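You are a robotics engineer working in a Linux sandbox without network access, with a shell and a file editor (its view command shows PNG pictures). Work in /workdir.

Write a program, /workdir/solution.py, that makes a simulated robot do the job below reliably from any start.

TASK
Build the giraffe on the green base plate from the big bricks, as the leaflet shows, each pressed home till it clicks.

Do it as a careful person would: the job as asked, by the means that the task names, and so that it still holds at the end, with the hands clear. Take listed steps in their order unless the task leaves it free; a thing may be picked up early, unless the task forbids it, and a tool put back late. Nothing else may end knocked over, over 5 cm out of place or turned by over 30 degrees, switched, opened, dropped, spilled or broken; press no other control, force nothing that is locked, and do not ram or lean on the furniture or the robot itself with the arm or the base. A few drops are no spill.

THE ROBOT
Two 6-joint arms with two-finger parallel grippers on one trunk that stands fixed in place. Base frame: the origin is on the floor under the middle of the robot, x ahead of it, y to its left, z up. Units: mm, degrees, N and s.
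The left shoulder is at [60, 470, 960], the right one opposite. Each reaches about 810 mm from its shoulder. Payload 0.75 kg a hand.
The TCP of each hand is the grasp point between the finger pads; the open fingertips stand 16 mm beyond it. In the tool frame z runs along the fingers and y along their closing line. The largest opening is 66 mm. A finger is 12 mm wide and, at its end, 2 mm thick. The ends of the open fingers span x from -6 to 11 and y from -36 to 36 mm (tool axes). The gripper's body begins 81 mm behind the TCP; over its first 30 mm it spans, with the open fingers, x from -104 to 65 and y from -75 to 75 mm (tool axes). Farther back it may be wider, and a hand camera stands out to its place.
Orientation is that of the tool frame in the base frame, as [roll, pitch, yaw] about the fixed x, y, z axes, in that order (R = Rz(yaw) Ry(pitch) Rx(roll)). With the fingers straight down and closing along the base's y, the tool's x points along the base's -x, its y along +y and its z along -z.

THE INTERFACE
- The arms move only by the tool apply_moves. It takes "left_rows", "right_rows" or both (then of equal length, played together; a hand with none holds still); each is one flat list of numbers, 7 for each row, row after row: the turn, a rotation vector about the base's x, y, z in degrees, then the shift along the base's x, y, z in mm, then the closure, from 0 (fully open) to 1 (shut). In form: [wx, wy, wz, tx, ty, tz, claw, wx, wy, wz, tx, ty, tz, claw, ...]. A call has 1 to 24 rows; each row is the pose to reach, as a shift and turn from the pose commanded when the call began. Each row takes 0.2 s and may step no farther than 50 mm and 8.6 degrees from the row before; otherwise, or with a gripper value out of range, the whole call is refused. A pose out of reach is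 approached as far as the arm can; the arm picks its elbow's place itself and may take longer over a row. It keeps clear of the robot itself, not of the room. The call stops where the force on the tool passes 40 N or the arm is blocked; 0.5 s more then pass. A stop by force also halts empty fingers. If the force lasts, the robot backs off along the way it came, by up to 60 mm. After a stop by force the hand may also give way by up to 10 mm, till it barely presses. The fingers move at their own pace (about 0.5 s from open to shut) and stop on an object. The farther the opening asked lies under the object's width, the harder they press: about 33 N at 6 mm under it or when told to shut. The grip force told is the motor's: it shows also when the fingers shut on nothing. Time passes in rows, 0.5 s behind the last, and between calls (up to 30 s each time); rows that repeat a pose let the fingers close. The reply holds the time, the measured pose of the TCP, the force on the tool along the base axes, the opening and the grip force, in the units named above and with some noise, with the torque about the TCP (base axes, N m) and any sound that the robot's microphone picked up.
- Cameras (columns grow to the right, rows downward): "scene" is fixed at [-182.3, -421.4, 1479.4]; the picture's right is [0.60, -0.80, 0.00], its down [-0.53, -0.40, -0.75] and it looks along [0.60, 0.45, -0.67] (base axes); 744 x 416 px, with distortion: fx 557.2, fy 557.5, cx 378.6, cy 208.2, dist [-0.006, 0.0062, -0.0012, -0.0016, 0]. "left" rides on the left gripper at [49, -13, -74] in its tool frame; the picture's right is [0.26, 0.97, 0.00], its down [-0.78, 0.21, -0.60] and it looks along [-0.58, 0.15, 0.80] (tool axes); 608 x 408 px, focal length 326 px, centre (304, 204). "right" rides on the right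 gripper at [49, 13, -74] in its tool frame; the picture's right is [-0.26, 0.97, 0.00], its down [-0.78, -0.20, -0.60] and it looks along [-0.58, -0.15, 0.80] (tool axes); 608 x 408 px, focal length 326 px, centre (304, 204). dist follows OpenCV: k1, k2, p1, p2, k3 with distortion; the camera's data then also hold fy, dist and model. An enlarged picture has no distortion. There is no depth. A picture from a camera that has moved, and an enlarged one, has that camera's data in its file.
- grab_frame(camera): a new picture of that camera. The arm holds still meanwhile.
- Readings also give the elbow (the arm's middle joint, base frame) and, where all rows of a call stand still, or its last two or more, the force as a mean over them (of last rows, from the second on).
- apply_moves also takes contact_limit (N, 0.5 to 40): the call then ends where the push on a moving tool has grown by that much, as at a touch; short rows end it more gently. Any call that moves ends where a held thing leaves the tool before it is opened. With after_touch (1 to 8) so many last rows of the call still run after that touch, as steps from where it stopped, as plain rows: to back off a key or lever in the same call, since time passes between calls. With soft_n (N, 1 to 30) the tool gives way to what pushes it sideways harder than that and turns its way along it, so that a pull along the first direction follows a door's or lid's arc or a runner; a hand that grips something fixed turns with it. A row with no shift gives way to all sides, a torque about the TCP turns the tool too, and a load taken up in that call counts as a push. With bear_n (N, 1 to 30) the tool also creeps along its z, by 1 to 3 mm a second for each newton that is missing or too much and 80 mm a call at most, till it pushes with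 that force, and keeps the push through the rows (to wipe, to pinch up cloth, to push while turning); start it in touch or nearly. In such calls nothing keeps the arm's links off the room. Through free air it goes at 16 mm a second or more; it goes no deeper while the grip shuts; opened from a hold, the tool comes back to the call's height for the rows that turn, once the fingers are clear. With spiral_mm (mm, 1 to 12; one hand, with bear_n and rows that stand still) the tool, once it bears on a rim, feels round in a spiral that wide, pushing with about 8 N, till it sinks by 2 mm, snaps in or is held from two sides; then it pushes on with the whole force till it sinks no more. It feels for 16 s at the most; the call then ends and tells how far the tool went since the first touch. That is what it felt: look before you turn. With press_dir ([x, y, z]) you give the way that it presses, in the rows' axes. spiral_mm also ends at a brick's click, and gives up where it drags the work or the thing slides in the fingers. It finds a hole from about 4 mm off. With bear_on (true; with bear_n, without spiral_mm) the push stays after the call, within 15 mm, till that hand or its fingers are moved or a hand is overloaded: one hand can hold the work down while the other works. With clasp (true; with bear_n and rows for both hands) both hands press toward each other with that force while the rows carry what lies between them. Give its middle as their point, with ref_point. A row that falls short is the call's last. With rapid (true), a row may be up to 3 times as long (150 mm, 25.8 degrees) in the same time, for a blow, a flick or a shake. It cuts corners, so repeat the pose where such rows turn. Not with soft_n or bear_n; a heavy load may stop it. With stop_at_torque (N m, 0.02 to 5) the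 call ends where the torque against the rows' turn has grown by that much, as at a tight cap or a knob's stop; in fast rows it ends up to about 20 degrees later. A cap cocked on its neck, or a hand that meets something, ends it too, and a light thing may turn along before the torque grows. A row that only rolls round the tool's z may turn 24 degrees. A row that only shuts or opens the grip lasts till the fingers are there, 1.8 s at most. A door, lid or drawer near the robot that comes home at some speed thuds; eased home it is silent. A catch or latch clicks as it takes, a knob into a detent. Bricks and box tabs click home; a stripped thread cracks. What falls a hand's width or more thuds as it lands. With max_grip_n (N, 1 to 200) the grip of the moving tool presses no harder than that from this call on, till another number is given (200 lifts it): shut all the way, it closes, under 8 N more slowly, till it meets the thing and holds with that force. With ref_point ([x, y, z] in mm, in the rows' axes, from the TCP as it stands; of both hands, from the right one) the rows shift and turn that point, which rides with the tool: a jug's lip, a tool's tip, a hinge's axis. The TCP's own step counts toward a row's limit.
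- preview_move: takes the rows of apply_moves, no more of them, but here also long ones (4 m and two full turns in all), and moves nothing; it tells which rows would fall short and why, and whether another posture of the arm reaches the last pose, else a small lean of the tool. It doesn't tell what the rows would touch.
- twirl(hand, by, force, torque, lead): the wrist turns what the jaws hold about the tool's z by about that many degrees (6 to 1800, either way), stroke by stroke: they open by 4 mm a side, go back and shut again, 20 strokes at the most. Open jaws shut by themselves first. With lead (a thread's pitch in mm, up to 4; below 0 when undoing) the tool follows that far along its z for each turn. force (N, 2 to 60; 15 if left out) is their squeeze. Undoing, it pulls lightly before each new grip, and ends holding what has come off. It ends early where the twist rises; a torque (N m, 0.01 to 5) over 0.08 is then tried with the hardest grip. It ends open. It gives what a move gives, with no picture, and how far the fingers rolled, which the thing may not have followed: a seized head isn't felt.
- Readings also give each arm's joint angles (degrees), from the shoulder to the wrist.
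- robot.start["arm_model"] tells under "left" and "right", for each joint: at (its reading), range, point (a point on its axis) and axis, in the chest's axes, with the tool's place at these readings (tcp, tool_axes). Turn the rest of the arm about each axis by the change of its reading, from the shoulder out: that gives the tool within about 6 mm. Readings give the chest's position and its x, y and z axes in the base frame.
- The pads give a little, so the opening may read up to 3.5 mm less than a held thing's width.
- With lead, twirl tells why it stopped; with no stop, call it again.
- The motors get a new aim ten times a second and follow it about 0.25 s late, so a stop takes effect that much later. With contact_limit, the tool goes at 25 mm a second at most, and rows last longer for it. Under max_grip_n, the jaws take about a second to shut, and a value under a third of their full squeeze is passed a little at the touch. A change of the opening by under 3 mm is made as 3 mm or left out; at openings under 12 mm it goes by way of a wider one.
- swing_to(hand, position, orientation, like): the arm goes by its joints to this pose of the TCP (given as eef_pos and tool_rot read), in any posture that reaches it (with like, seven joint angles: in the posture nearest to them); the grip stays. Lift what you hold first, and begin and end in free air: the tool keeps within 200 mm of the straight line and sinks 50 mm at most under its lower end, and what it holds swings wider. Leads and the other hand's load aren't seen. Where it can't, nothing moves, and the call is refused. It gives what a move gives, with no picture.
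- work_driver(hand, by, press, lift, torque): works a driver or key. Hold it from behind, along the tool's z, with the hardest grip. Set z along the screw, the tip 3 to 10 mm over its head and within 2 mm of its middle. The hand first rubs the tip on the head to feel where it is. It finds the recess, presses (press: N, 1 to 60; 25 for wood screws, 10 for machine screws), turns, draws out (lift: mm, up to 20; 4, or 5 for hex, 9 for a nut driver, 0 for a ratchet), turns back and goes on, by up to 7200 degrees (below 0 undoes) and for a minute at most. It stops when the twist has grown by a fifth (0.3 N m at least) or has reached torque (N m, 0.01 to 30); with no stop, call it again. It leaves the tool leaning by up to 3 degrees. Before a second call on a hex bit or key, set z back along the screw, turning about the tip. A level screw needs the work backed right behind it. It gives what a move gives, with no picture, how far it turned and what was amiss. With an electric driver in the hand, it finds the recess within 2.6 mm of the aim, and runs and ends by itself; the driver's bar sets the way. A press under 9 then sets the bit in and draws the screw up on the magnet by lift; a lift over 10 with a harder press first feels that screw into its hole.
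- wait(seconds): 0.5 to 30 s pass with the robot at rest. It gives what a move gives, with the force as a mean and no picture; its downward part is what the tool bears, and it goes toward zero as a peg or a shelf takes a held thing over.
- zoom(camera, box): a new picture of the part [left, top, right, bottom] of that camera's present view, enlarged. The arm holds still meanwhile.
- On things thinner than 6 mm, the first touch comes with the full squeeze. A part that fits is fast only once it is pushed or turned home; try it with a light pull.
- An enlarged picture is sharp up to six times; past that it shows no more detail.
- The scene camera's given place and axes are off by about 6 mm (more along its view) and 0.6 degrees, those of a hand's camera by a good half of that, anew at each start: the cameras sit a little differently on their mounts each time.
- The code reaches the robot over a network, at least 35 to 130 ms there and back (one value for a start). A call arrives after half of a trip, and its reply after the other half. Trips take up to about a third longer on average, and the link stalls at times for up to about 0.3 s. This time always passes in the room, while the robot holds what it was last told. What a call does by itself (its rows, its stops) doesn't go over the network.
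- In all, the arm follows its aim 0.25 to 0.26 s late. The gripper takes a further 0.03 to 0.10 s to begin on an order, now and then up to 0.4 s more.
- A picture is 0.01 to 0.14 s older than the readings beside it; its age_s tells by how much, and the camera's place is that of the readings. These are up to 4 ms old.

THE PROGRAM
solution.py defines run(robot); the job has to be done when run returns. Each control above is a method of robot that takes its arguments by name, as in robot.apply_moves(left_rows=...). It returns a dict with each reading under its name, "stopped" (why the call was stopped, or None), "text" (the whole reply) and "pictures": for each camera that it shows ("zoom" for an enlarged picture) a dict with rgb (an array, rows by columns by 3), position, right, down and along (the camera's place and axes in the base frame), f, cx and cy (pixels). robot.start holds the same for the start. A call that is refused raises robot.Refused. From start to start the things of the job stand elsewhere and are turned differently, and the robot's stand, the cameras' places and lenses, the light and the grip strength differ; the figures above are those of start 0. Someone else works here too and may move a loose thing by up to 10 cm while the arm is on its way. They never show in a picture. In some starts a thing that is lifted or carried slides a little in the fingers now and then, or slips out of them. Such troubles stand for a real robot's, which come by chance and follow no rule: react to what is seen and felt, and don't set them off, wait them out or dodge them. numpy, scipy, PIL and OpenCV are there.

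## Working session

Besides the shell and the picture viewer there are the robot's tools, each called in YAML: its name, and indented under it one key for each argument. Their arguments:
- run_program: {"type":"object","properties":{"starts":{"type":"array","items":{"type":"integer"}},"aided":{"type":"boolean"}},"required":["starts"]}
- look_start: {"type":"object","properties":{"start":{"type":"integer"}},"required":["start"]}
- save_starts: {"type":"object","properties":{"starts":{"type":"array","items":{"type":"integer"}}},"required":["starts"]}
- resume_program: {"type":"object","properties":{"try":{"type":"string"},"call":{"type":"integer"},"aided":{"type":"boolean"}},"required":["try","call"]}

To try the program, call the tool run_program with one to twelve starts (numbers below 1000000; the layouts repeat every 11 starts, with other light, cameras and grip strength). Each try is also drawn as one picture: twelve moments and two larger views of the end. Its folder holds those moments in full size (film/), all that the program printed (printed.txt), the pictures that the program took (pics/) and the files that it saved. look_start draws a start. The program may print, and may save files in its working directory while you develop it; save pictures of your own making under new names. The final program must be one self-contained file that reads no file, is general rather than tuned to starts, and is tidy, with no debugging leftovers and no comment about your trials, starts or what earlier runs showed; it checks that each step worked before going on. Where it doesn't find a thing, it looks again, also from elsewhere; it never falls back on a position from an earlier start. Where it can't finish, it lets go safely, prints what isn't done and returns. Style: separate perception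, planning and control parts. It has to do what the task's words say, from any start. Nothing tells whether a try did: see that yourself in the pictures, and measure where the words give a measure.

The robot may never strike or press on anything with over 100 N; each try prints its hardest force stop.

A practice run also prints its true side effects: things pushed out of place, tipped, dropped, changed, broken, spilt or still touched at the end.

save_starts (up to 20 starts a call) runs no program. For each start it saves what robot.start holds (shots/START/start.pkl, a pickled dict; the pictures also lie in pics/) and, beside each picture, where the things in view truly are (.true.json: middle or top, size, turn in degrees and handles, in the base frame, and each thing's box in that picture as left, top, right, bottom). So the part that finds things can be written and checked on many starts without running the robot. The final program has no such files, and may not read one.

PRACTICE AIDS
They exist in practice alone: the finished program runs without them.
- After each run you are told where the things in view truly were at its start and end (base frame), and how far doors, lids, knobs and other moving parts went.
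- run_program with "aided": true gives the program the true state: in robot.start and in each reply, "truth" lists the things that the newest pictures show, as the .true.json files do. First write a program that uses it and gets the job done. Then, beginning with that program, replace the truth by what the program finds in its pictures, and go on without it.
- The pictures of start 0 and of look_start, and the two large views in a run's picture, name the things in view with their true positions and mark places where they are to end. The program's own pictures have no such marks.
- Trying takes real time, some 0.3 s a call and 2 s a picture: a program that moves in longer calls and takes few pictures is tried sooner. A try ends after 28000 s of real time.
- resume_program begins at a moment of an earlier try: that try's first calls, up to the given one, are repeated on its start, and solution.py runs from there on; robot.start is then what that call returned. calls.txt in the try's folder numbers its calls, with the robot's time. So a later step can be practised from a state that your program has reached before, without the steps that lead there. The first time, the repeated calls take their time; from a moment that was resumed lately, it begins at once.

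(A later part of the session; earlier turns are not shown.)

```bash
cd /workdir; cat runs/006_start1/printed.txt | sed 's/, 0.0,/,/' | tr -s ' ' | cut -c1-170
```

```text
wait cmd [0. 0. 0.] err [ 0.2 -0.5 0.1] [-0.1 0. -0. ] F [-2.1, 3.2, 0.3] [0.03, 0.04, -0.03] [52.0, 33.5, 88.7, 0.0, 57.7, 52.0]
wait cmd [0. 0. 0.] err [ 0.5 -0.5 0.4] [-0.1 -0.1 -0. ] F [-2.2, 2.6, 0.6] [-0.02, 0.04, -0.04] [52.1, 33.5, 88.6, 0.0, 57.7, 52.0]
wait cmd [0. 0. 0.] err [ 0.6 -0.9 0.4] [-0.2 -0.1 -0.1] F [-1.5, 2.1, 1.0] [0.01, 0.06, -0.04] [52.1, 33.5, 88.5, 0.0, 57.7, 52.0]
wait cmd [0. 0. 0.] err [ 0.7 -1.3 0.3] [-0.2 -0.1 -0.1] F [-1.4, 2.5, 0.3] [0.0, 0.05, 0.01] [52.1, 33.6, 88.5, 0.0, 57.7, 52.0]
ramp cmd [ 0.9 -1.2 0. ] err [ 0.5 -1. 0.5] [-0.1 -0.1 -0. ] F [-2.8, 4.1, 0.8] [-0.08, -0.02, -0.03] [52.1, 33.7, 88.2, 0.0, 57.9, 52.0]
ramp cmd [ 1.9 -2.3 0. ] err [-0.4 -0.5 -0.7] [-0.1 -0.1 -0. ] F [-2.7, 4.9, 0.9] [-0.08, -0.02, 0.0] [52.1, 34.0, 87.9, 0.0, 57.9, 52.0]
ramp cmd [ 2.8 -3.5 0. ] err [-1. 0.2 -0.6] [-0.1 -0.1 -0. ] F [-2.8, 4.0, 0.5] [-0.07, -0.02, -0.04] [52.1, 34.1, 87.7, 0.0, 58.0, 52.0]
ramp cmd [ 3.7 -4.7 0. ] err [-0.4 -0.2 -0.7] [-0.1 0. -0. ] F [-2.5, 4.4, 0.2] [-0.08, -0.03, -0.05] [52.1, 34.4, 87.1, 0.0, 58.3, 52.1]
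ramp cmd [ 4.6 -5.8 0. ] err [-1.1 0.3 0. ] [-0.1 0. -0. ] F [-3.3, 4.4, 0.1] [-0.09, -0.07, -0.05] [52.1, 34.5, 86.8, 0.0, 58.5, 52.1]
ramp cmd [ 5.6 -7. 0. ] err [-1. 0. -0.1] [-0.1 0. -0. ] F [-2.4, 5.0, 0.7] [-0.05, -0.02] [52.1, 34.8, 0.0, 86.3, 0.0, 58.8, 52.1]
ramp cmd [ 6.5 -8.2 0. ] err [-0.7 -0.7 0.4] [-0.1 -0.1 -0. ] F [-3.8, 3.6, 0.7] [-0.02, -0.01, 0.03] [52.2, 35.1, 85.6, 0.0, 59.1, 52.1]
ramp cmd [ 7.4 -9.4 0. ] err [-0.4 -1.4 0.4] [-0.1 -0.1 -0. ] F [-2.1, 4.1, 0.2] [-0.07, -0.04, -0.03] [52.2, 35.5, 84.9, 0.0, 59.4, 52.1]
ramp cmd [ 8.4 -10.5 0. ] err [-0.6 -1.1 1. ] [-0.1 -0.1 -0. ] F [-2.7, 4.8, 0.0] [-0.09, -0.04, -0.02] [52.2, 35.6, 84.5, 0.0, 59.7, 52.1]
ramp cmd [ 9.3 -11.7 0. ] err [-0.4 -1.4 0.4] [-0.1 0. -0. ] F [-3.6, 4.3, 0.7] [-0.05, -0.02, -0.08] [52.2, 36.0, 83.9, 0.0, 60.0, 52.1]
ramp cmd [ 10.2 -12.9 0. ] err [-0.9 -0.9 0.7] [-0.1 0. -0. ] F [-2.4, 3.8, 0.8] [-0.06, 0.01, -0.04] [52.2, 36.1, 83.6, 0.0, 60.1, 52.1]
ramp cmd [ 11.2 -14. 0. ] err [-1.2 -0.6 0.3] [-0.1 0. -0. ] F [-2.6, 5.6, 0.5] [-0.03, 0.01, -0.06] [52.2, 36.3, 83.3, 0.0, 60.2, 52.1]
ramp cmd [ 10.2 -12.9 0. ] err [ 0.3 -2.7 0.8] [-0.2 -0.2 -0. ] F [0.2, -0.7, 0.4] [0.02, 0.06, -0.01] [52.2, 36.4, 83.2, 0.0, 60.2, 52.1]
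ramp cmd [ 9.3 -11.7 0. ] err [ 0.7 -3.1 -0.9] [-0.2 -0.1 -0. ] F [1.8, -1.8, 0.5] [0.05, 0.03, -0.04] [52.2, 36.4, 83.5, 0.0, 59.9, 52.1]
ramp cmd [ 8.4 -10.5 0. ] err [ 1.5 -4.2 -1. ] [-0.2 -0.1 -0. ] F [1.1, -2.5, 0.2] [0.03, 0.05, -0.03] [52.2, 36.4, 83.5, 0.0, 59.9, 52.1]
ramp cmd [ 7.4 -9.4 0. ] err [ 1.5 -4.3 -2.5] [-0.1 0. -0. ] F [2.7, -2.4, -0.7] [-0.01, 0.05, -0.02] [52.2, 36.4, 83.9, 0.0, 59.7, 52.1]
ramp cmd [ 6.5 -8.2 0. ] err [ 0.7 -3.3 -5. ] [0.2 0.1 0. ] F [2.7, -3.0, -1.2] [0.02, 0.03, 0.03] [52.2, 36.4, 84.5, 0.0, 59.3, 52.2]
ramp cmd [ 5.6 -7. 0. ] err [ 0.5 -3.2 -6.8] [ 0.3 0.3 -0. ] F [3.5, -4.5, -1.3] [0.07, 0.05, -0.03] [52.2, 36.4, 84.9, 0.0, 59.1, 52.2]
ramp cmd [ 4.6 -5.8 0. ] err [ 0. -2.3 -8.6] [ 0.5 0.4 -0. ] F [3.1, -4.6, -1.3] [0.07, 0.05, 0.0] [52.2, 36.2, 85.5, 0.0, 58.9, 52.2]
ramp cmd [ 3.7 -4.7 0. ] err [-0.4 -1.8 -8.3] [ 0.5 0.4 -0.1] F [4.0, -5.1, -1.3] [0.04, 0.05, 0.03] [52.2, 35.9, 86.0, 0.0, 58.7, 52.2]
ramp cmd [ 2.8 -3.5 0. ] err [-0.5 -2. -8.2] [ 0.5 0.4 -0.1] F [3.6, -3.7, -2.5] [0.04, 0.09, -0.04] [52.2, 35.6, 86.6, 0.0, 58.4, 52.2]
ramp cmd [ 1.9 -2.3 0. ] err [-0.4 -2. -8.4] [ 0.5 0.4 -0.1] F [4.0, -5.2, -2.2] [0.01, 0.06, 0.02] [52.2, 35.4, 87.0, -0.1, 58.1, 52.2]
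ramp cmd [ 0.9 -1.2 0. ] err [-0.3 -1.9 -7.2] [ 0.5 0.4 -0.1] F [3.9, -4.2, -1.4] [0.04, 0.05, -0.03] [52.2, 35.0, 87.5, -0.1, 58.1, 52.2]
ramp cmd [0. 0. 0.] err [-0.5 -1.9 -8.1] [ 0.5 0.4 -0.1] F [3.7, -4.1, -1.4] [0.04, 0.08, -0.02] [52.2, 34.8, 88.0, -0.1, 57.7, 52.2]
ramp cmd [-0.9 1.2 0. ] err [-0.8 -1.7 -7.8] [ 0.5 0.4 -0.1] F [4.4, -4.8, -1.0] [0.04, 0.04, 0.02] [52.2, 34.5, 88.5, -0.1, 57.5, 52.2]
ramp cmd [-1.9 2.3 0. ] err [-0.6 -1.7 -7.6] [ 0.5 0.4 -0.1] F [3.0, -4.1, -2.7] [0.02, 0.06, 0.0] [52.2, 34.3, 89.0, -0.1, 57.3, 52.2]
ramp cmd [-2.8 3.5 0. ] err [-0.6 -1.5 -7.6] [ 0.5 0.4 -0.1] F [2.9, -3.5, -3.0] [0.04, 0.03, -0.01] [52.2, 34.0, 89.4, -0.1, 57.2, 52.2]
ramp cmd [-3.7 4.7 0. ] err [-0.8 -1.6 -6.8] [ 0.5 0.4 -0.1] F [4.4, -4.3, -1.9] [0.03, 0.02, -0.02] [52.2, 33.7, 89.8, -0.1, 57.0, 52.2]
ramp cmd [-4.6 5.8 0. ] err [-0.7 -1.6 -7. ] [ 0.5 0.4 -0.1] F [3.7, -4.3, -1.7] [0.06, 0.04, 0.02] [52.2, 33.5, 90.3, -0.1, 56.8, 52.2]
ramp cmd [-5.6 7. 0. ] err [-0. -2.5 -7.1] [ 0.4 0.3 -0.1] F [3.8, -4.2, -2.2] [0.04, 0.01, 0.01] [52.2, 33.4, 90.4, -0.1, 56.7, 52.2]
ramp cmd [-6.5 8.2 0. ] err [ 0.1 -2.4 -6.7] [ 0.5 0.4 -0.1] F [3.7, -4.9, -1.6] [-0.02, 0.05, -0.07] [52.2, 33.1, 90.9, -0.1, 56.5, 52.2]
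ramp cmd [-7.4 9.4 0. ] err [ 0. -2.4 -7.1] [ 0.5 0.4 -0.1] F [4.1, -4.2, -1.7] [0.04, 0.06, 0.02] [52.3, 32.9, 91.3, -0.1, 56.3, 52.2]
ramp cmd [-6.5 8.2 0. ] err [-1.2 -1. -6.1] [ 0.5 0.3 -0.1] F [0.6, 0.2, -0.7] [-0.07, -0.05, -0.06] [52.3, 32.8, 91.4, -0.1, 56.4, 52.2]
ramp cmd [-5.6 7. 0. ] err [-2.3 0.4 -6. ] [ 0.5 0.4 -0.1] F [-0.3, 1.4, -1.5] [-0.05, -0.03, -0.02] [52.3, 32.8, 91.4, -0.1, 56.5, 52.2]
ramp cmd [-4.6 5.8 0. ] err [-2.2 0.3 -4.4] [ 0.4 0.3 -0.1] F [-2.2, 2.6, -1.4] [-0.05, -0.07, -0.03] [52.3, 32.8, 90.9, -0.1, 56.8, 52.2]
ramp cmd [-3.7 4.7 0. ] err [-2.6 0.8 -3.3] [ 0.4 0.3 -0.1] F [-1.7, 2.3, -0.3] [-0.1, -0.05, 0.0] [52.3, 32.8, 90.7, -0.1, 57.0, 52.2]
ramp cmd [-2.8 3.5 0. ] err [-1.4 -0.8 -0.4] [ 0.1 -0. -0.1] F [-3.3, 3.0, 0.0] [-0.06, -0.05, -0.02] [52.3, 32.8, 90.1, -0.1, 57.2, 52.2]
ramp cmd [-1.9 2.3 0. ] err [-1.5 -0.6 0.8] [-0.1 -0.1 -0.1] F [-2.9, 3.1, 0.3] [-0.03, -0.04, -0.03] [52.3, 32.8, 89.8, -0.1, 57.3, 52.2]
ramp cmd [-0.9 1.2 0. ] err [-1.6 -0.6 0.9] [-0.1 -0.1 -0.1] F [-3.5, 4.0, 0.4] [-0.04, -0.04, -0.01] [52.3, 33.0, 89.4, -0.1, 57.4, 52.2]
ramp cmd [0. 0. 0.] err [-1.4 -0.7 0.1] [-0.1 -0.1 -0.1] F [-3.2, 3.9, 0.7] [-0.04, -0.02, -0.01] [52.3, 33.3, 89.0, -0.1, 57.5, 52.2]
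ramp cmd [1.2 0.9 0. ] err [-2.6 -1.7 0.1] [-0.1 -0.1 -0.1] F [-2.1, 3.3, 0.3] [0.0, 0.02, 0.0] [52.3, 33.3, 88.9, -0.1, 57.5, 52.2]
ramp cmd [2.3 1.9 0. ] err [-3.6 -2.8 0.1] [-0.1 -0.1 -0.1] F [-2.8, 3.8, 0.7] [-0.04, -0.05, 0.06] [52.3, 33.3, 88.9, -0.1, 57.5, 52.2]
ramp cmd [3.5 2.8 0. ] err [-4.2 -3.7 0.3] [-0.1 -0.1 -0.1] F [-4.8, 3.7, 0.3] [-0.04, -0.05, 0.02] [52.2, 33.4, 88.8, -0.1, 57.6, 52.1]
ramp cmd [4.7 3.7 0. ] err [-3.8 -4. 0.5] [-0.2 -0.1 -0.1] F [-2.3, 2.9, 0.2] [-0.03, 0.02] [52.0, 33.4, 0.0, 88.7, -0.1, 57.6, 51.9]
ramp cmd [5.9 4.6 0. ] err [-3.2 -3.5 0.5] [-0.2 -0.1 -0. ] F [-2.9, 2.0, -0.7] [-0.04, 0.02] [51.7, 33.4, 0.0, 88.7, -0.1, 57.6, 51.7]
ramp cmd [7. 5.6 0. ] err [-3.1 -3.6 0.3] [-0.2 -0.1 -0. ] F [-2.5, 2.6, 0.3] [-0.03, -0.03, 0.06] [51.5, 33.4, 88.7, -0.1, 57.6, 51.5]
ramp cmd [8.2 6.5 0. ] err [-3.6 -3.5 0.5] [-0.1 -0.1 -0.1] F [-2.6, 2.4, -0.2] [-0.01, -0.06, 0.06] [51.4, 33.4, 88.7, -0.1, 57.7, 51.3]
ramp cmd [9.4 7.4 0. ] err [-3.6 -4. 0.9] [-0.1 -0.1 -0.1] F [-2.4, 3.7, 0.6] [-0.06, -0.01, 0.05] [51.3, 33.5, 88.5, -0.1, 57.9, 51.1]
ramp cmd [10.5 8.4 0. ] err [-3.2 -4. 1.1] [-0.1 -0.1 -0.1] F [-2.4, 1.7, -0.3] [0.04, -0.01, 0.05] [51.1, 33.5, 88.5, -0.1, 57.9, 50.9]
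ramp cmd [11.7 9.3 0. ] err [-3.6 -4.2 1.1] [-0.1 -0.1 -0.2] F [-2.5, 2.6, 0.8] [0.02, -0.01, 0.04] [50.9, 33.5, 88.5, -0.1, 57.9, 50.7]
ramp cmd [12.9 10.2 0. ] err [-3.3 -4.2 0.9] [-0.1 -0.1 -0.1] F [-1.7, 2.8, 1.5] [0.04, 0.03, 0.05] [50.7, 33.5, 88.5, -0.1, 57.8, 50.6]
ramp cmd [14. 11.2 0. ] err [-3.5 -4.4 1.1] [-0.2 -0.1 -0.2] F [-3.5, 2.1, 0.2] [-0.04, -0.02, 0.06] [50.5, 33.5, 88.5, -0.1, 57.8, 50.4]
ramp cmd [12.9 10.2 0. ] err [-2.1 -3.3 1.1] [-0.2 -0.2 -0.1] F [-3.1, 2.1, 0.1] [-0.04, -0.03, 0.03] [50.5, 33.5, 88.4, -0.1, 57.8, 50.3]
ramp cmd [11.7 9.3 0. ] err [-0.8 -2.4 1.1] [-0.2 -0.2 -0.1] F [-2.4, 2.7, 0.7] [-0.05, -0.04, 0.02] [50.5, 33.5, 88.4, -0.1, 57.8, 50.3]
ramp cmd [10.5 8.4 0. ] err [ 0.4 -1.4 1.1] [-0.1 -0.1 -0.1] F [-2.6, 4.5, 0.9] [-0.06, -0.04, -0.03] [50.5, 33.5, 88.4, -0.1, 57.9, 50.3]
ramp cmd [9.4 7.4 0. ] err [ 1.6 -0.6 1.1] [-0.2 -0.2 -0.1] F [-0.9, 2.4, 0.2] [0.04, 0.04, -0.01] [50.5, 33.5, 88.4, -0.1, 57.8, 50.4]
ramp cmd [8.2 6.5 0. ] err [ 1. -1.5 1.2] [-0.2 -0.2 -0.1] F [-1.5, 1.1, 1.4] [0.02, 0.03, -0.02] [50.8, 33.5, 88.4, -0.1, 57.8, 50.7]
ramp cmd [7. 5.6 0. ] err [ 1.2 -1.5 1. ] [-0.2 -0.2 -0.1] F [-0.6, 2.3, 1.0] [0.05, 0.04, -0.08] [51.0, 33.5, 88.4, -0.1, 57.8, 50.9]
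ramp cmd [5.9 4.6 0. ] err [ 0.6 -1.9 1. ] [-0.2 -0.2 -0. ] F [-2.4, 2.3, 0.2] [0.0, -0.04, -0.1] [51.2, 33.5, 88.4, -0.1, 57.8, 51.2]
ramp cmd [4.7 3.7 0. ] err [ 0.9 -1.9 1. ] [-0.2 -0.2 -0. ] F [-2.2, 1.9, 1.0] [0.02, 0.05, -0.07] [51.4, 33.5, 88.4, -0.1, 57.8, 51.4]
ramp cmd [3.5 2.8 0. ] err [ 1. -2. 1.2] [-0.2 -0.2 -0. ] F [-2.0, 2.6, 0.6] [0.06, 0.02, -0.07] [51.6, 33.6, 88.4, -0.1, 57.8, 51.5]
ramp cmd [2.3 1.9 0. ] err [ 1.4 -1.7 0.9] [-0.2 -0.2 -0. ] F [-1.3, 2.1, 0.6] [-0.01, 0.05, -0.06] [51.7, 33.6, 88.3, -0.1, 57.8, 51.7]
ramp cmd [1.2 0.9 0. ] err [ 0.7 -2.2 0.7] [-0.2 -0.2 -0. ] F [-1.7, 2.7, 1.3] [0.04, 0.01, 0.0] [52.0, 33.6, 88.3, -0.1, 57.8, 51.9]
ramp cmd [0. 0. 0.] err [ 1.1 -2. 0.9] [-0.2 -0.2 -0. ] F [-2.0, 2.6, 0.3] [-0.04, -0.02, -0.05] [52.1, 33.6, 88.3, -0.1, 57.8, 52.1]
ramp cmd [-1.2 -0.9 0. ] err [ 0.6 -2.3 0.8] [-0.2 -0.2 -0. ] F [0.9, -0.4, 0.9] [0.02, 0.02, -0.05] [52.3, 33.6, 88.3, -0.1, 57.8, 52.3]
ramp cmd [-2.3 -1.9 0. ] err [ 1.1 -1.7 0.8] [-0.2 -0.2 -0. ] F [0.8, 1.5] [0.03, 0.03, -0.06] [52.5, 33.6, 0.0, 88.3, -0.1, 57.8, 52.4]
ramp cmd [-3.5 -2.8 0. ] err [ 0.3 -2.4 1. ] [-0.3 -0.2 -0.1] F [1.4, -2.2, 0.2] [0.04, 0.01, -0.06] [52.7, 33.6, 88.4, -0.1, 57.7, 52.7]
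ramp cmd [-4.7 -3.7 0. ] err [ 1.1 -1.8 0.7] [-0.3 -0.2 -0. ] F [0.5, -0.3, 1.0] [-0.02, 0.01, -0.06] [52.8, 33.6, 88.4, -0.1, 57.7, 52.8]
ramp cmd [-5.8 -4.6 0. ] err [ 1.2 -1.6 0.8] [-0.3 -0.2 -0. ] F [0.5, 1.3] [0.01, 0.0, -0.01] [53.0, 33.6, 0.0, 88.4, -0.1, 57.7, 53.0]
ramp cmd [-7. -5.6 0. ] err [ 1.1 -2. 0.5] [-0.3 -0.2 -0. ] F [0.3, -0.5, 1.0] [0.05, 0.03, -0.08] [53.2, 33.6, 88.4, -0.1, 57.7, 53.2]
ramp cmd [-8.2 -6.5 0. ] err [ 1.1 -1.7 0.7] [-0.3 -0.2 -0. ] F [-0.9, 1.0, 0.5] [0.02, 0.06, -0.03] [53.4, 33.6, 88.4, -0.1, 57.7, 53.4]
ramp cmd [-9.4 -7.4 0. ] err [ 1.2 -1.6 0.4] [-0.3 -0.2 0.1] F [-1.5, 2.3, 0.0] [-0.05, 0.01, -0.03] [53.5, 33.6, 88.4, -0.1, 57.7, 53.6]
ramp cmd [-8.2 -6.5 0. ] err [-0.2 -2.6 0.4] [-0.3 -0.2 -0. ] F [0.0, 1.4, 1.2] [-0.05, 0.01, -0.01] [53.5, 33.6, 88.4, -0.1, 57.7, 53.6]
ramp cmd [-7. -5.6 0. ] err [-1.5 -3.4 0.4] [-0.2 -0.2 -0. ] F [-1.5, 2.2, -0.7] [-0.07, -0.07, 0.0] [53.5, 33.6, 88.4, -0.1, 57.7, 53.6]
ramp cmd [-5.8 -4.6 0. ] err [-2.5 -4.4 0.4] [-0.2 -0.2 -0. ] F [-1.4, -0.2, 0.5] [0.02, 0.03, 0.06] [53.5, 33.6, 88.3, -0.1, 57.7, 53.6]
ramp cmd [-4.7 -3.7 0. ] err [-3.6 -5.1 0.3] [-0.2 -0.2 -0.1] F [-3.1, 3.1, -0.1] [-0.07, -0.02, 0.07] [53.5, 33.6, 88.3, -0.1, 57.8, 53.4]
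ramp cmd [-3.5 -2.8 0. ] err [-3.2 -4. 0.6] [-0. -0.1 -0. ] F [-2.9, 3.9, 0.5] [-0.02, 0.01, 0.06] [53.2, 33.6, 88.3, -0.1, 58.0, 53.2]
ramp cmd [-2.3 -1.9 0. ] err [-3.9 -4.6 0.6] [-0. -0.1 -0.1] F [-1.2, 1.9, 2.0] [0.03, 0.03, 0.04] [53.1, 33.6, 88.3, -0.1, 58.0, 53.1]
ramp cmd [-1.2 -0.9 0. ] err [-3.6 -4.8 0.4] [-0.1 -0.1 -0.1] F [-2.2, 2.0, 1.1] [0.06, 0.08, 0.03] [52.9, 33.6, 88.3, -0.1, 57.9, 52.9]
ramp cmd [0. 0. 0.] err [-4.4 -5.5 0.4] [-0.1 -0.1 -0.1] F [-1.0, 1.0, -0.4] [-0.01, -0.02, 0.04] [52.9, 33.7, 88.3, -0.1, 57.9, 52.8]
ramp cmd [ 0. 0. -1.5] err [-4.1 -5.7 1.9] [-0.1 -0.1 -0.1] F [-0.4, -0.4, 0.6] [0.03, 0.04, 0.04] [52.9, 33.7, 88.3, -0.1, 57.8, 52.8]
ramp cmd [ 0. 0. -3.] err [-2.7 -5.6 3.5] [-0.3 -0.3 -0.1] F [-1.1, 1.3, 1.4] [0.08, 0.07, 0.04] [52.7, 33.7, 88.3, -0.1, 57.6, 52.6]
ramp cmd [ 0. 0. -4.5] err [-2. -6. 3.8] [-0.4 -0.4 -0.1] F [-1.4, 2.0] [0.02, 0.03, 0.05] [52.7, 33.8, 0.0, 88.3, -0.1, 57.3, 52.6]
ramp cmd [ 0. 0. -6.] err [-1.8 -6.5 3.9] [-0.5 -0.4 -0.1] F [0.0, -1.0, 0.9] [0.05, 0.07, 0.04] [52.7, 34.0, 88.3, -0.1, 57.0, 52.6]
ramp cmd [ 0. 0. -7.5] err [-1.5 -6.9 4.1] [-0.6 -0.5 -0.1] F [0.3, -0.7, 0.9] [0.04, 0.08, 0.08] [52.7, 34.1, 88.3, -0.1, 56.8, 52.6]
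ramp cmd [ 0. 0. -9.] err [-1.6 -6.8 4.6] [-0.6 -0.5 -0.1] F [-0.1, -0.3, 1.4] [0.07, 0.07, 0.07] [52.7, 34.2, 88.3, -0.1, 56.6, 52.6]
ramp cmd [ 0. 0. -10.5] err [-1.7 -6.7 4.4] [-0.6 -0.5 -0.1] F [0.4, -1.7, 1.8] [0.06, 0.07, 0.04] [52.7, 34.4, 88.5, -0.1, 56.3, 52.6]
ramp cmd [ 0. 0. -12.] err [-1.8 -6. 3.9] [-0.6 -0.5 -0.1] F [0.0, 1.4] [0.05, 0.08, 0.06] [52.7, 34.5, 0.0, 88.6, -0.1, 56.1, 52.6]
ramp cmd [ 0. 0. -13.5] err [-1.5 -6.3 3.7] [-0.6 -0.5 -0.1] F [0.5, -0.3, 1.7] [0.07, 0.08, 0.02] [52.7, 34.7, 88.6, -0.1, 55.9, 52.6]
ramp cmd [ 0. 0. -15.] err [-1.8 -6.1 4.1] [-0.5 -0.4 -0.1] F [-0.3, 0.8, 1.4] [0.05, 0.04, 0.04] [52.7, 34.9, 88.6, -0.1, 55.8, 52.6]
ramp cmd [ 0. 0. -16.5] err [-1.6 -6.4 4.4] [-0.5 -0.5 -0.1] F [-0.9, -0.5, 2.4] [0.05, 0.06, 0.05] [52.7, 35.0, 88.6, -0.1, 55.6, 52.6]
ramp cmd [ 0. 0. -18.] err [-1.6 -6.3 4.7] [-0.7 -0.5 -0.1] F [0.1, -1.3, 1.1] [0.05, 0.02, 0.03] [52.7, 35.0, 88.8, -0.1, 55.3, 52.6]
ramp cmd [ 0. 0. -16.5] err [-1.7 -6.1 2.8] [-0.6 -0.5 -0.1] F [-0.4, 0.3, 0.2] [-0.02, -0.05, 0.04] [52.7, 35.1, 88.8, -0.1, 55.3, 52.5]
ramp cmd [ 0. 0. -15.] err [-1.8 -5.9 1.2] [-0.5 -0.4 -0.1] F [-0.7, -0.4, -0.5] [-0.06, -0.04, 0.04] [52.7, 35.1, 88.8, -0.1, 55.4, 52.5]
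ramp cmd [ 0. 0. -13.5] err [-2.3 -5.1 -0.3] [-0.4 -0.3 -0.1] F [0.5, -0.6, -0.2] [-0.03, -0.05, 0.04] [52.7, 35.1, 88.8, -0.1, 55.6, 52.5]
ramp cmd [ 0. 0. -12.] err [-2.9 -4.4 -1.8] [-0.2 -0.2 -0.1] F [-1.0, 0.1, 0.2] [-0.05, -0.03, 0.06] [52.7, 35.1, 88.8, -0.1, 55.8, 52.5]
ramp cmd [ 0. 0. -10.5] err [-3.7 -3.7 -3.3] [ 0.1 -0. -0.1] F [-1.4, -0.1, -0.5] [-0.05, -0.04, 0.07] [52.7, 35.1, 88.8, -0.1, 56.1, 52.5]
ramp cmd [ 0. 0. -9.] err [-3.9 -3.3 -4.7] [ 0.2 0.1 -0.1] F [-1.3, 1.1, -1.0] [-0.06, -0.05, 0.04] [52.7, 35.1, 88.8, -0.1, 56.3, 52.5]
ramp cmd [ 0. 0. -7.5] err [-4.2 -2.5 -6.1] [ 0.4 0.3 -0.1] F [-0.2, 1.4, -1.9] [-0.08, -0.04, 0.06] [52.7, 35.1, 88.8, -0.1, 56.6, 52.5]
ramp cmd [ 0. 0. -6.] err [-4.7 -2. -7.3] [ 0.6 0.4 -0.1] F [-0.1, 0.3, -2.1] [-0.02, -0.04, 0.01] [52.6, 35.1, 88.8, -0.1, 56.9, 52.5]
ramp cmd [ 0. 0. -4.5] err [-5. -1.3 -8.5] [ 0.8 0.6 -0.1] F [0.1, 0.3, -1.9] [-0.03, -0.03, 0.04] [52.6, 35.1, 88.8, -0.1, 57.1, 52.5]
ramp cmd [ 0. 0. -3.] err [-5.2 -0.8 -9.8] [ 0.9 0.7 -0.1] F [-0.4, -0.3, -2.1] [-0.06, -0.03, 0.03] [52.6, 35.0, 88.7, -0.1, 57.3, 52.5]
ramp cmd [ 0. 0. -1.5] err [ -5. -0.7 -10.1] [ 0.9 0.6 -0.1] F [0.0, -0.1, -3.4] [-0.05, -0.05, 0.05] [52.6, 34.9, 88.7, -0.1, 57.4, 52.5]
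ramp cmd [0. 0. 0.] err [-4.9 -1. -8.9] [ 0.7 0.5 -0.1] F [1.1, -2.1, -2.4] [-0.05, -0.04, 0.01] [52.6, 34.6, 88.7, -0.1, 57.6, 52.5]
ramp cmd [0. 0. 1.5] err [ -5.2 -0.6 -10.1] [ 0.8 0.6 -0.1] F [0.7, -1.2, -2.2] [-0.06, -0.04, 0.01] [52.6, 34.5, 88.7, -0.1, 57.8, 52.5]
ramp cmd [0. 0. 3.] err [ -4.9 -0.9 -10.3] [ 0.8 0.5 -0.1] F [1.4, -2.1, -3.0] [-0.08, -0.02, 0.04] [52.6, 34.4, 88.7, -0.1, 57.8, 52.5]
ramp cmd [0. 0. 4.5] err [ -5. -0.6 -11.4] [ 0.8 0.6 -0.1] F [1.2, -0.7, -2.5] [-0.1, -0.05, 0.0] [52.6, 34.3, 88.7, -0.1, 58.0, 52.5]
ramp cmd [0. 0. 6.] err [ -5.3 -0.4 -10. ] [ 0.8 0.6 -0.1] F [0.7, -1.8, -2.4] [-0.06, -0.03, 0.07] [52.6, 34.0, 88.7, -0.1, 58.3, 52.5]
ramp cmd [0. 0. 7.5] err [ -5.9 0.5 -11.2] [ 1.1 0.8 -0.1] F [0.7, -3.4] [-0.09, -0.06, 0.02] [52.6, 34.0, 0.0, 88.6, -0.1, 58.7, 52.5]
ramp cmd [0. 0. 9.] err [ -5.5 0.1 -11.4] [ 1.1 0.8 -0.1] F [-0.4, 0.2, -2.0] [-0.07, -0.04, -0.02] [52.6, 33.9, 88.5, -0.1, 58.9, 52.5]
ramp cmd [ 0. 0. 10.5] err [ -5.2 -0.2 -10. ] [ 0.9 0.7 -0.1] F [0.2, -0.3, -2.8] [0.0, -0.05, 0.03] [52.6, 33.6, 88.4, -0.1, 59.1, 52.5]
ramp cmd [ 0. 0. 12.] err [ -5.4 0.2 -11.1] [ 1. 0.7 -0.1] F [0.5, -2.8] [-0.05, -0.03, 0.02] [52.6, 33.5, 0.0, 88.4, -0.1, 59.3, 52.4]
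ramp cmd [ 0. 0. 10.5] err [-5.3 -0.3 -9.2] [ 0.9 0.7 -0.1] F [-1.2, 0.6, -1.8] [0.0, 0.04, 0.04] [52.6, 33.5, 88.3, -0.1, 59.3, 52.4]
ramp cmd [0. 0. 9.] err [-5. -0.6 -7.5] [ 0.9 0.6 -0.1] F [-0.8, -0.4, -1.7] [0.05, 0.04, 0.01] [52.6, 33.5, 88.3, -0.1, 59.2, 52.4]
ramp cmd [0. 0. 7.5] err [-4.3 -1. -5.6] [ 0.7 0.5 -0.1] F [-1.0, 1.1, -1.5] [0.02, 0.03, 0.04] [52.6, 33.5, 88.3, -0.1, 59.1, 52.4]
ramp cmd [0. 0. 6.] err [-3.7 -1.8 -3.9] [ 0.5 0.3 -0.1] F [-0.3, 1.8, -0.5] [0.03, 0.05, 0.04] [52.6, 33.5, 88.3, -0.1, 58.8, 52.4]
ramp cmd [0. 0. 4.5] err [-3.3 -2.2 -2.4] [ 0.4 0.2 -0.1] F [-0.4, 0.3, -0.5] [0.07, 0.05, 0.03] [52.6, 33.5, 88.2, -0.1, 58.7, 52.4]
ramp cmd [0. 0. 3.] err [-2.9 -2.8 -0.7] [ 0.2 0.1 -0.1] F [-0.9, -0.9, 0.8] [0.02, 0.03, 0.02] [52.6, 33.5, 88.2, -0.1, 58.5, 52.4]
ramp cmd [0. 0. 1.5] err [-2.3 -3.4 0.8] [-0. -0.1 -0.1] F [-1.9, 1.6, 0.9] [0.06, 0.08, 0.03] [52.6, 33.5, 88.2, -0.1, 58.2, 52.4]
ramp cmd [0. 0. 0.] err [-1.9 -3.9 2.3] [-0.2 -0.2 -0.1] F [-1.8, 0.9, 1.0] [0.07, 0.06, 0.0] [52.6, 33.5, 88.2, -0.1, 58.0, 52.4]
dither10,12 cmd [ 4.1 -6.9 -13.8] err [-1.3 -1.8 -1.4] [ 0.1 -0. -0.1] F [0.1, 0.9, -0.1] [-0.05, -0.03, -0.04] [52.4, 36.5, 86.5, -0.1, 57.0, 52.3]
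dither10,12 cmd [-14.5 9.4 12.4] err [-2.4 -2. -6. ] [ 0.5 0.3 -0.1] F [0.6, 0.2, -1.4] [-0.05, -0.05, 0.02] [53.2, 30.6, 92.6, -0.1, 57.4, 53.1]
dither10,12 cmd [3.2 6.9 1.3] err [-2. -4.5 1.2] [-0.3 -0.3 -0.1] F [0.6, 0.3, 0.1] [0.09, 0.01, 0.01] [51.8, 32.8, 89.4, -0.1, 57.4, 51.7]
dither10,12 cmd [ 13.1 9.5 -14.9] err [-2.6 -3.3 0.4] [-0.1 -0.1 -0.1] F [-0.2, 1.7, 1.5] [-0.02, 0.04, -0.04] [50.6, 35.2, 88.8, -0.1, 55.8, 50.5]
dither10,12 cmd [ 10.7 -14. 6.9] err [-2.1 -3.2 -3.7] [ 0.1 -0. -0.2] F [0.5, -0.1, -0.6] [-0.07, -0.02, 0.0] [52.5, 36.4, 82.6, -0.1, 61.1, 52.4]
dither10,12 cmd [-9.7 10.9 1.2] err [-1.4 -2.7 -5.5] [ 0.3 0.2 -0.1] F [2.0, -4.3, -1.3] [0.0, 0.01, -0.01] [52.5, 32.0, 92.4, -0.1, 55.9, 52.4]
dither10,12 cmd [ -6. -2.3 -14.2] err [-1.2 -3.5 1.8] [-0.2 -0.2 -0. ] F [-2.1, 2.1, 1.0] [0.07, 0.05, 0.01] [53.2, 34.6, 89.4, -0.1, 55.7, 53.2]
dither10,12 cmd [-11.3 5.1 4.4] err [-2.3 -1.8 -6.3] [ 0.6 0.4 -0.1] F [0.8, -1.7, -0.6] [0.0, 0.01, -0.02] [53.1, 32.3, 91.3, -0.1, 57.1, 53.1]
dither6,12 cmd [ 3.5 -3.5 14.9] err [-0.3 -2.8 0.3] [-0.3 -0.3 -0. ] F [-0.8, 1.6, 0.0] [-0.03, -0.03, -0.02] [52.2, 32.9, 86.4, -0.1, 60.3, 52.2]
dither6,12 cmd [14.4 5.6 4.5] err [ 0.5 -4.3 1.3] [-0.3 -0.3 -0.2] F [-0.7, 0.4, 0.7] [-0.01, -0.04, -0.01] [50.6, 34.0, 86.4, -0.1, 59.1, 50.4]
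dither6,12 cmd [ 5.7 -3.3 -10.9] err [-1.3 -2.4 -0.2] [-0.1 -0.1 -0.1] F [-1.6, 2.5, 0.8] [-0.02, -0.01, 0.0] [52.1, 35.7, 87.1, -0.1, 57.0, 52.0]
dither6,12 cmd [ 6.6 0.8 -5.7] err [-2.4 -1.9 -7.2] [ 0.4 0.3 -0. ] F [0.6, -2.2, -1.0] [-0.03, -0.01] [51.7, 35.6, 0.0, 87.6, -0.1, 57.3, 51.7]
dither6,12 cmd [-0.4 11.7 13. ] err [-0.9 -3.6 -4.3] [ 0.2 0.2 -0.1] F [1.7, -2.4, -1.5] [0.01, -0.02, -0.01] [51.6, 31.6, 90.2, -0.1, 58.5, 51.5]
dither6,12 cmd [-4.3 2.1 -5.3] err [-0.7 -2.4 1.1] [-0.2 -0.2 -0.1] F [-1.2, 1.3, 1.0] [0.03, 0.08, 0.0] [52.6, 33.3, 90.0, -0.1, 56.4, 52.5]
dither6,12 cmd [ 2.8 -4.9 -3.3] err [-1. -2.7 -0.6] [-0.2 -0.2 -0.1] F [0.9, -0.3, 0.9] [-0.01, 0.03, 0.01] [52.4, 34.9, 86.9, -0.1, 57.9, 52.3]
dither6,12 cmd [11.7 -8.2 3.7] err [-1.6 -3.1 0.9] [-0.1 -0.1 -0.1] F [-3.1, 2.8, 0.5] [-0.02, -0.07, 0.0] [51.9, 35.5, 84.1, -0.1, 60.2, 51.8]
dither10,22 cmd [-12.5 10. 8.6] err [-2.3 -1.1 -5.3] [ 0.5 0.4 -0. ] F [1.4, -1.7, -1.6] [-0.01, -0.02, -0.03] [52.9, 30.9, 92.7, -0.1, 57.0, 52.8]
dither10,22 cmd [ -7.8 11.3 -13.2] err [-1. -3.6 1.9] [-0.3 -0.3 -0.1] F [-1.3, 3.2, 1.8] [-0.02, -0.02, 0.02] [52.4, 32.6, 92.9, -0.1, 54.0, 52.3]
dither10,22 cmd [ -4.9 -10.5 -1.5] err [-2. -1.1 -3.2] [0.2 0.1 0. ] F [-0.7, 1.8, 0.1] [0.07, 0.05, 0.0] [53.6, 35.0, 86.9, -0.1, 58.3, 53.6]
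dither10,22 cmd [ 8.9 -8.1 -13.4] err [-1.1 -1.3 -0.7] [-0. -0.1 -0.1] F [-1.1, 2.7, 0.9] [0.01, 0.03, -0.03] [52.0, 36.9, 85.5, -0.1, 57.5, 52.0]
dither10,22 cmd [ -2.9 -9. -12.3] err [-2.7 -1.3 -7.1] [ 0.6 0.4 -0. ] F [0.9, -1.7, -0.8] [0.04, 0.05, 0.04] [53.4, 36.7, 87.1, -0.1, 56.9, 53.3]
dither10,22 cmd [ 2.4 -6. 5.2] err [-3. -1.3 -7.3] [ 0.7 0.5 -0.1] F [-0.1, -0.3, -0.6] [0.02, -0.01, 0.02] [52.7, 35.0, 86.3, -0.1, 59.4, 52.5]
dither10,22 cmd [-9. 13.3 -4. ] err [-1.5 -2.1 -5. ] [ 0.4 0.3 -0.1] F [2.4, -2.4, -1.6] [0.04, 0.01] [52.3, 32.3, 0.0, 93.0, -0.1, 55.2, 52.2]
dither10,22 cmd [-11.8 3.9 12.8] err [-1.8 -2.4 -4. ] [ 0.4 0.2 -0. ] F [1.5, -1.3, -1.8] [0.0, -0.01, 0.03] [53.3, 31.3, 90.7, -0.1, 58.4, 53.3]
```

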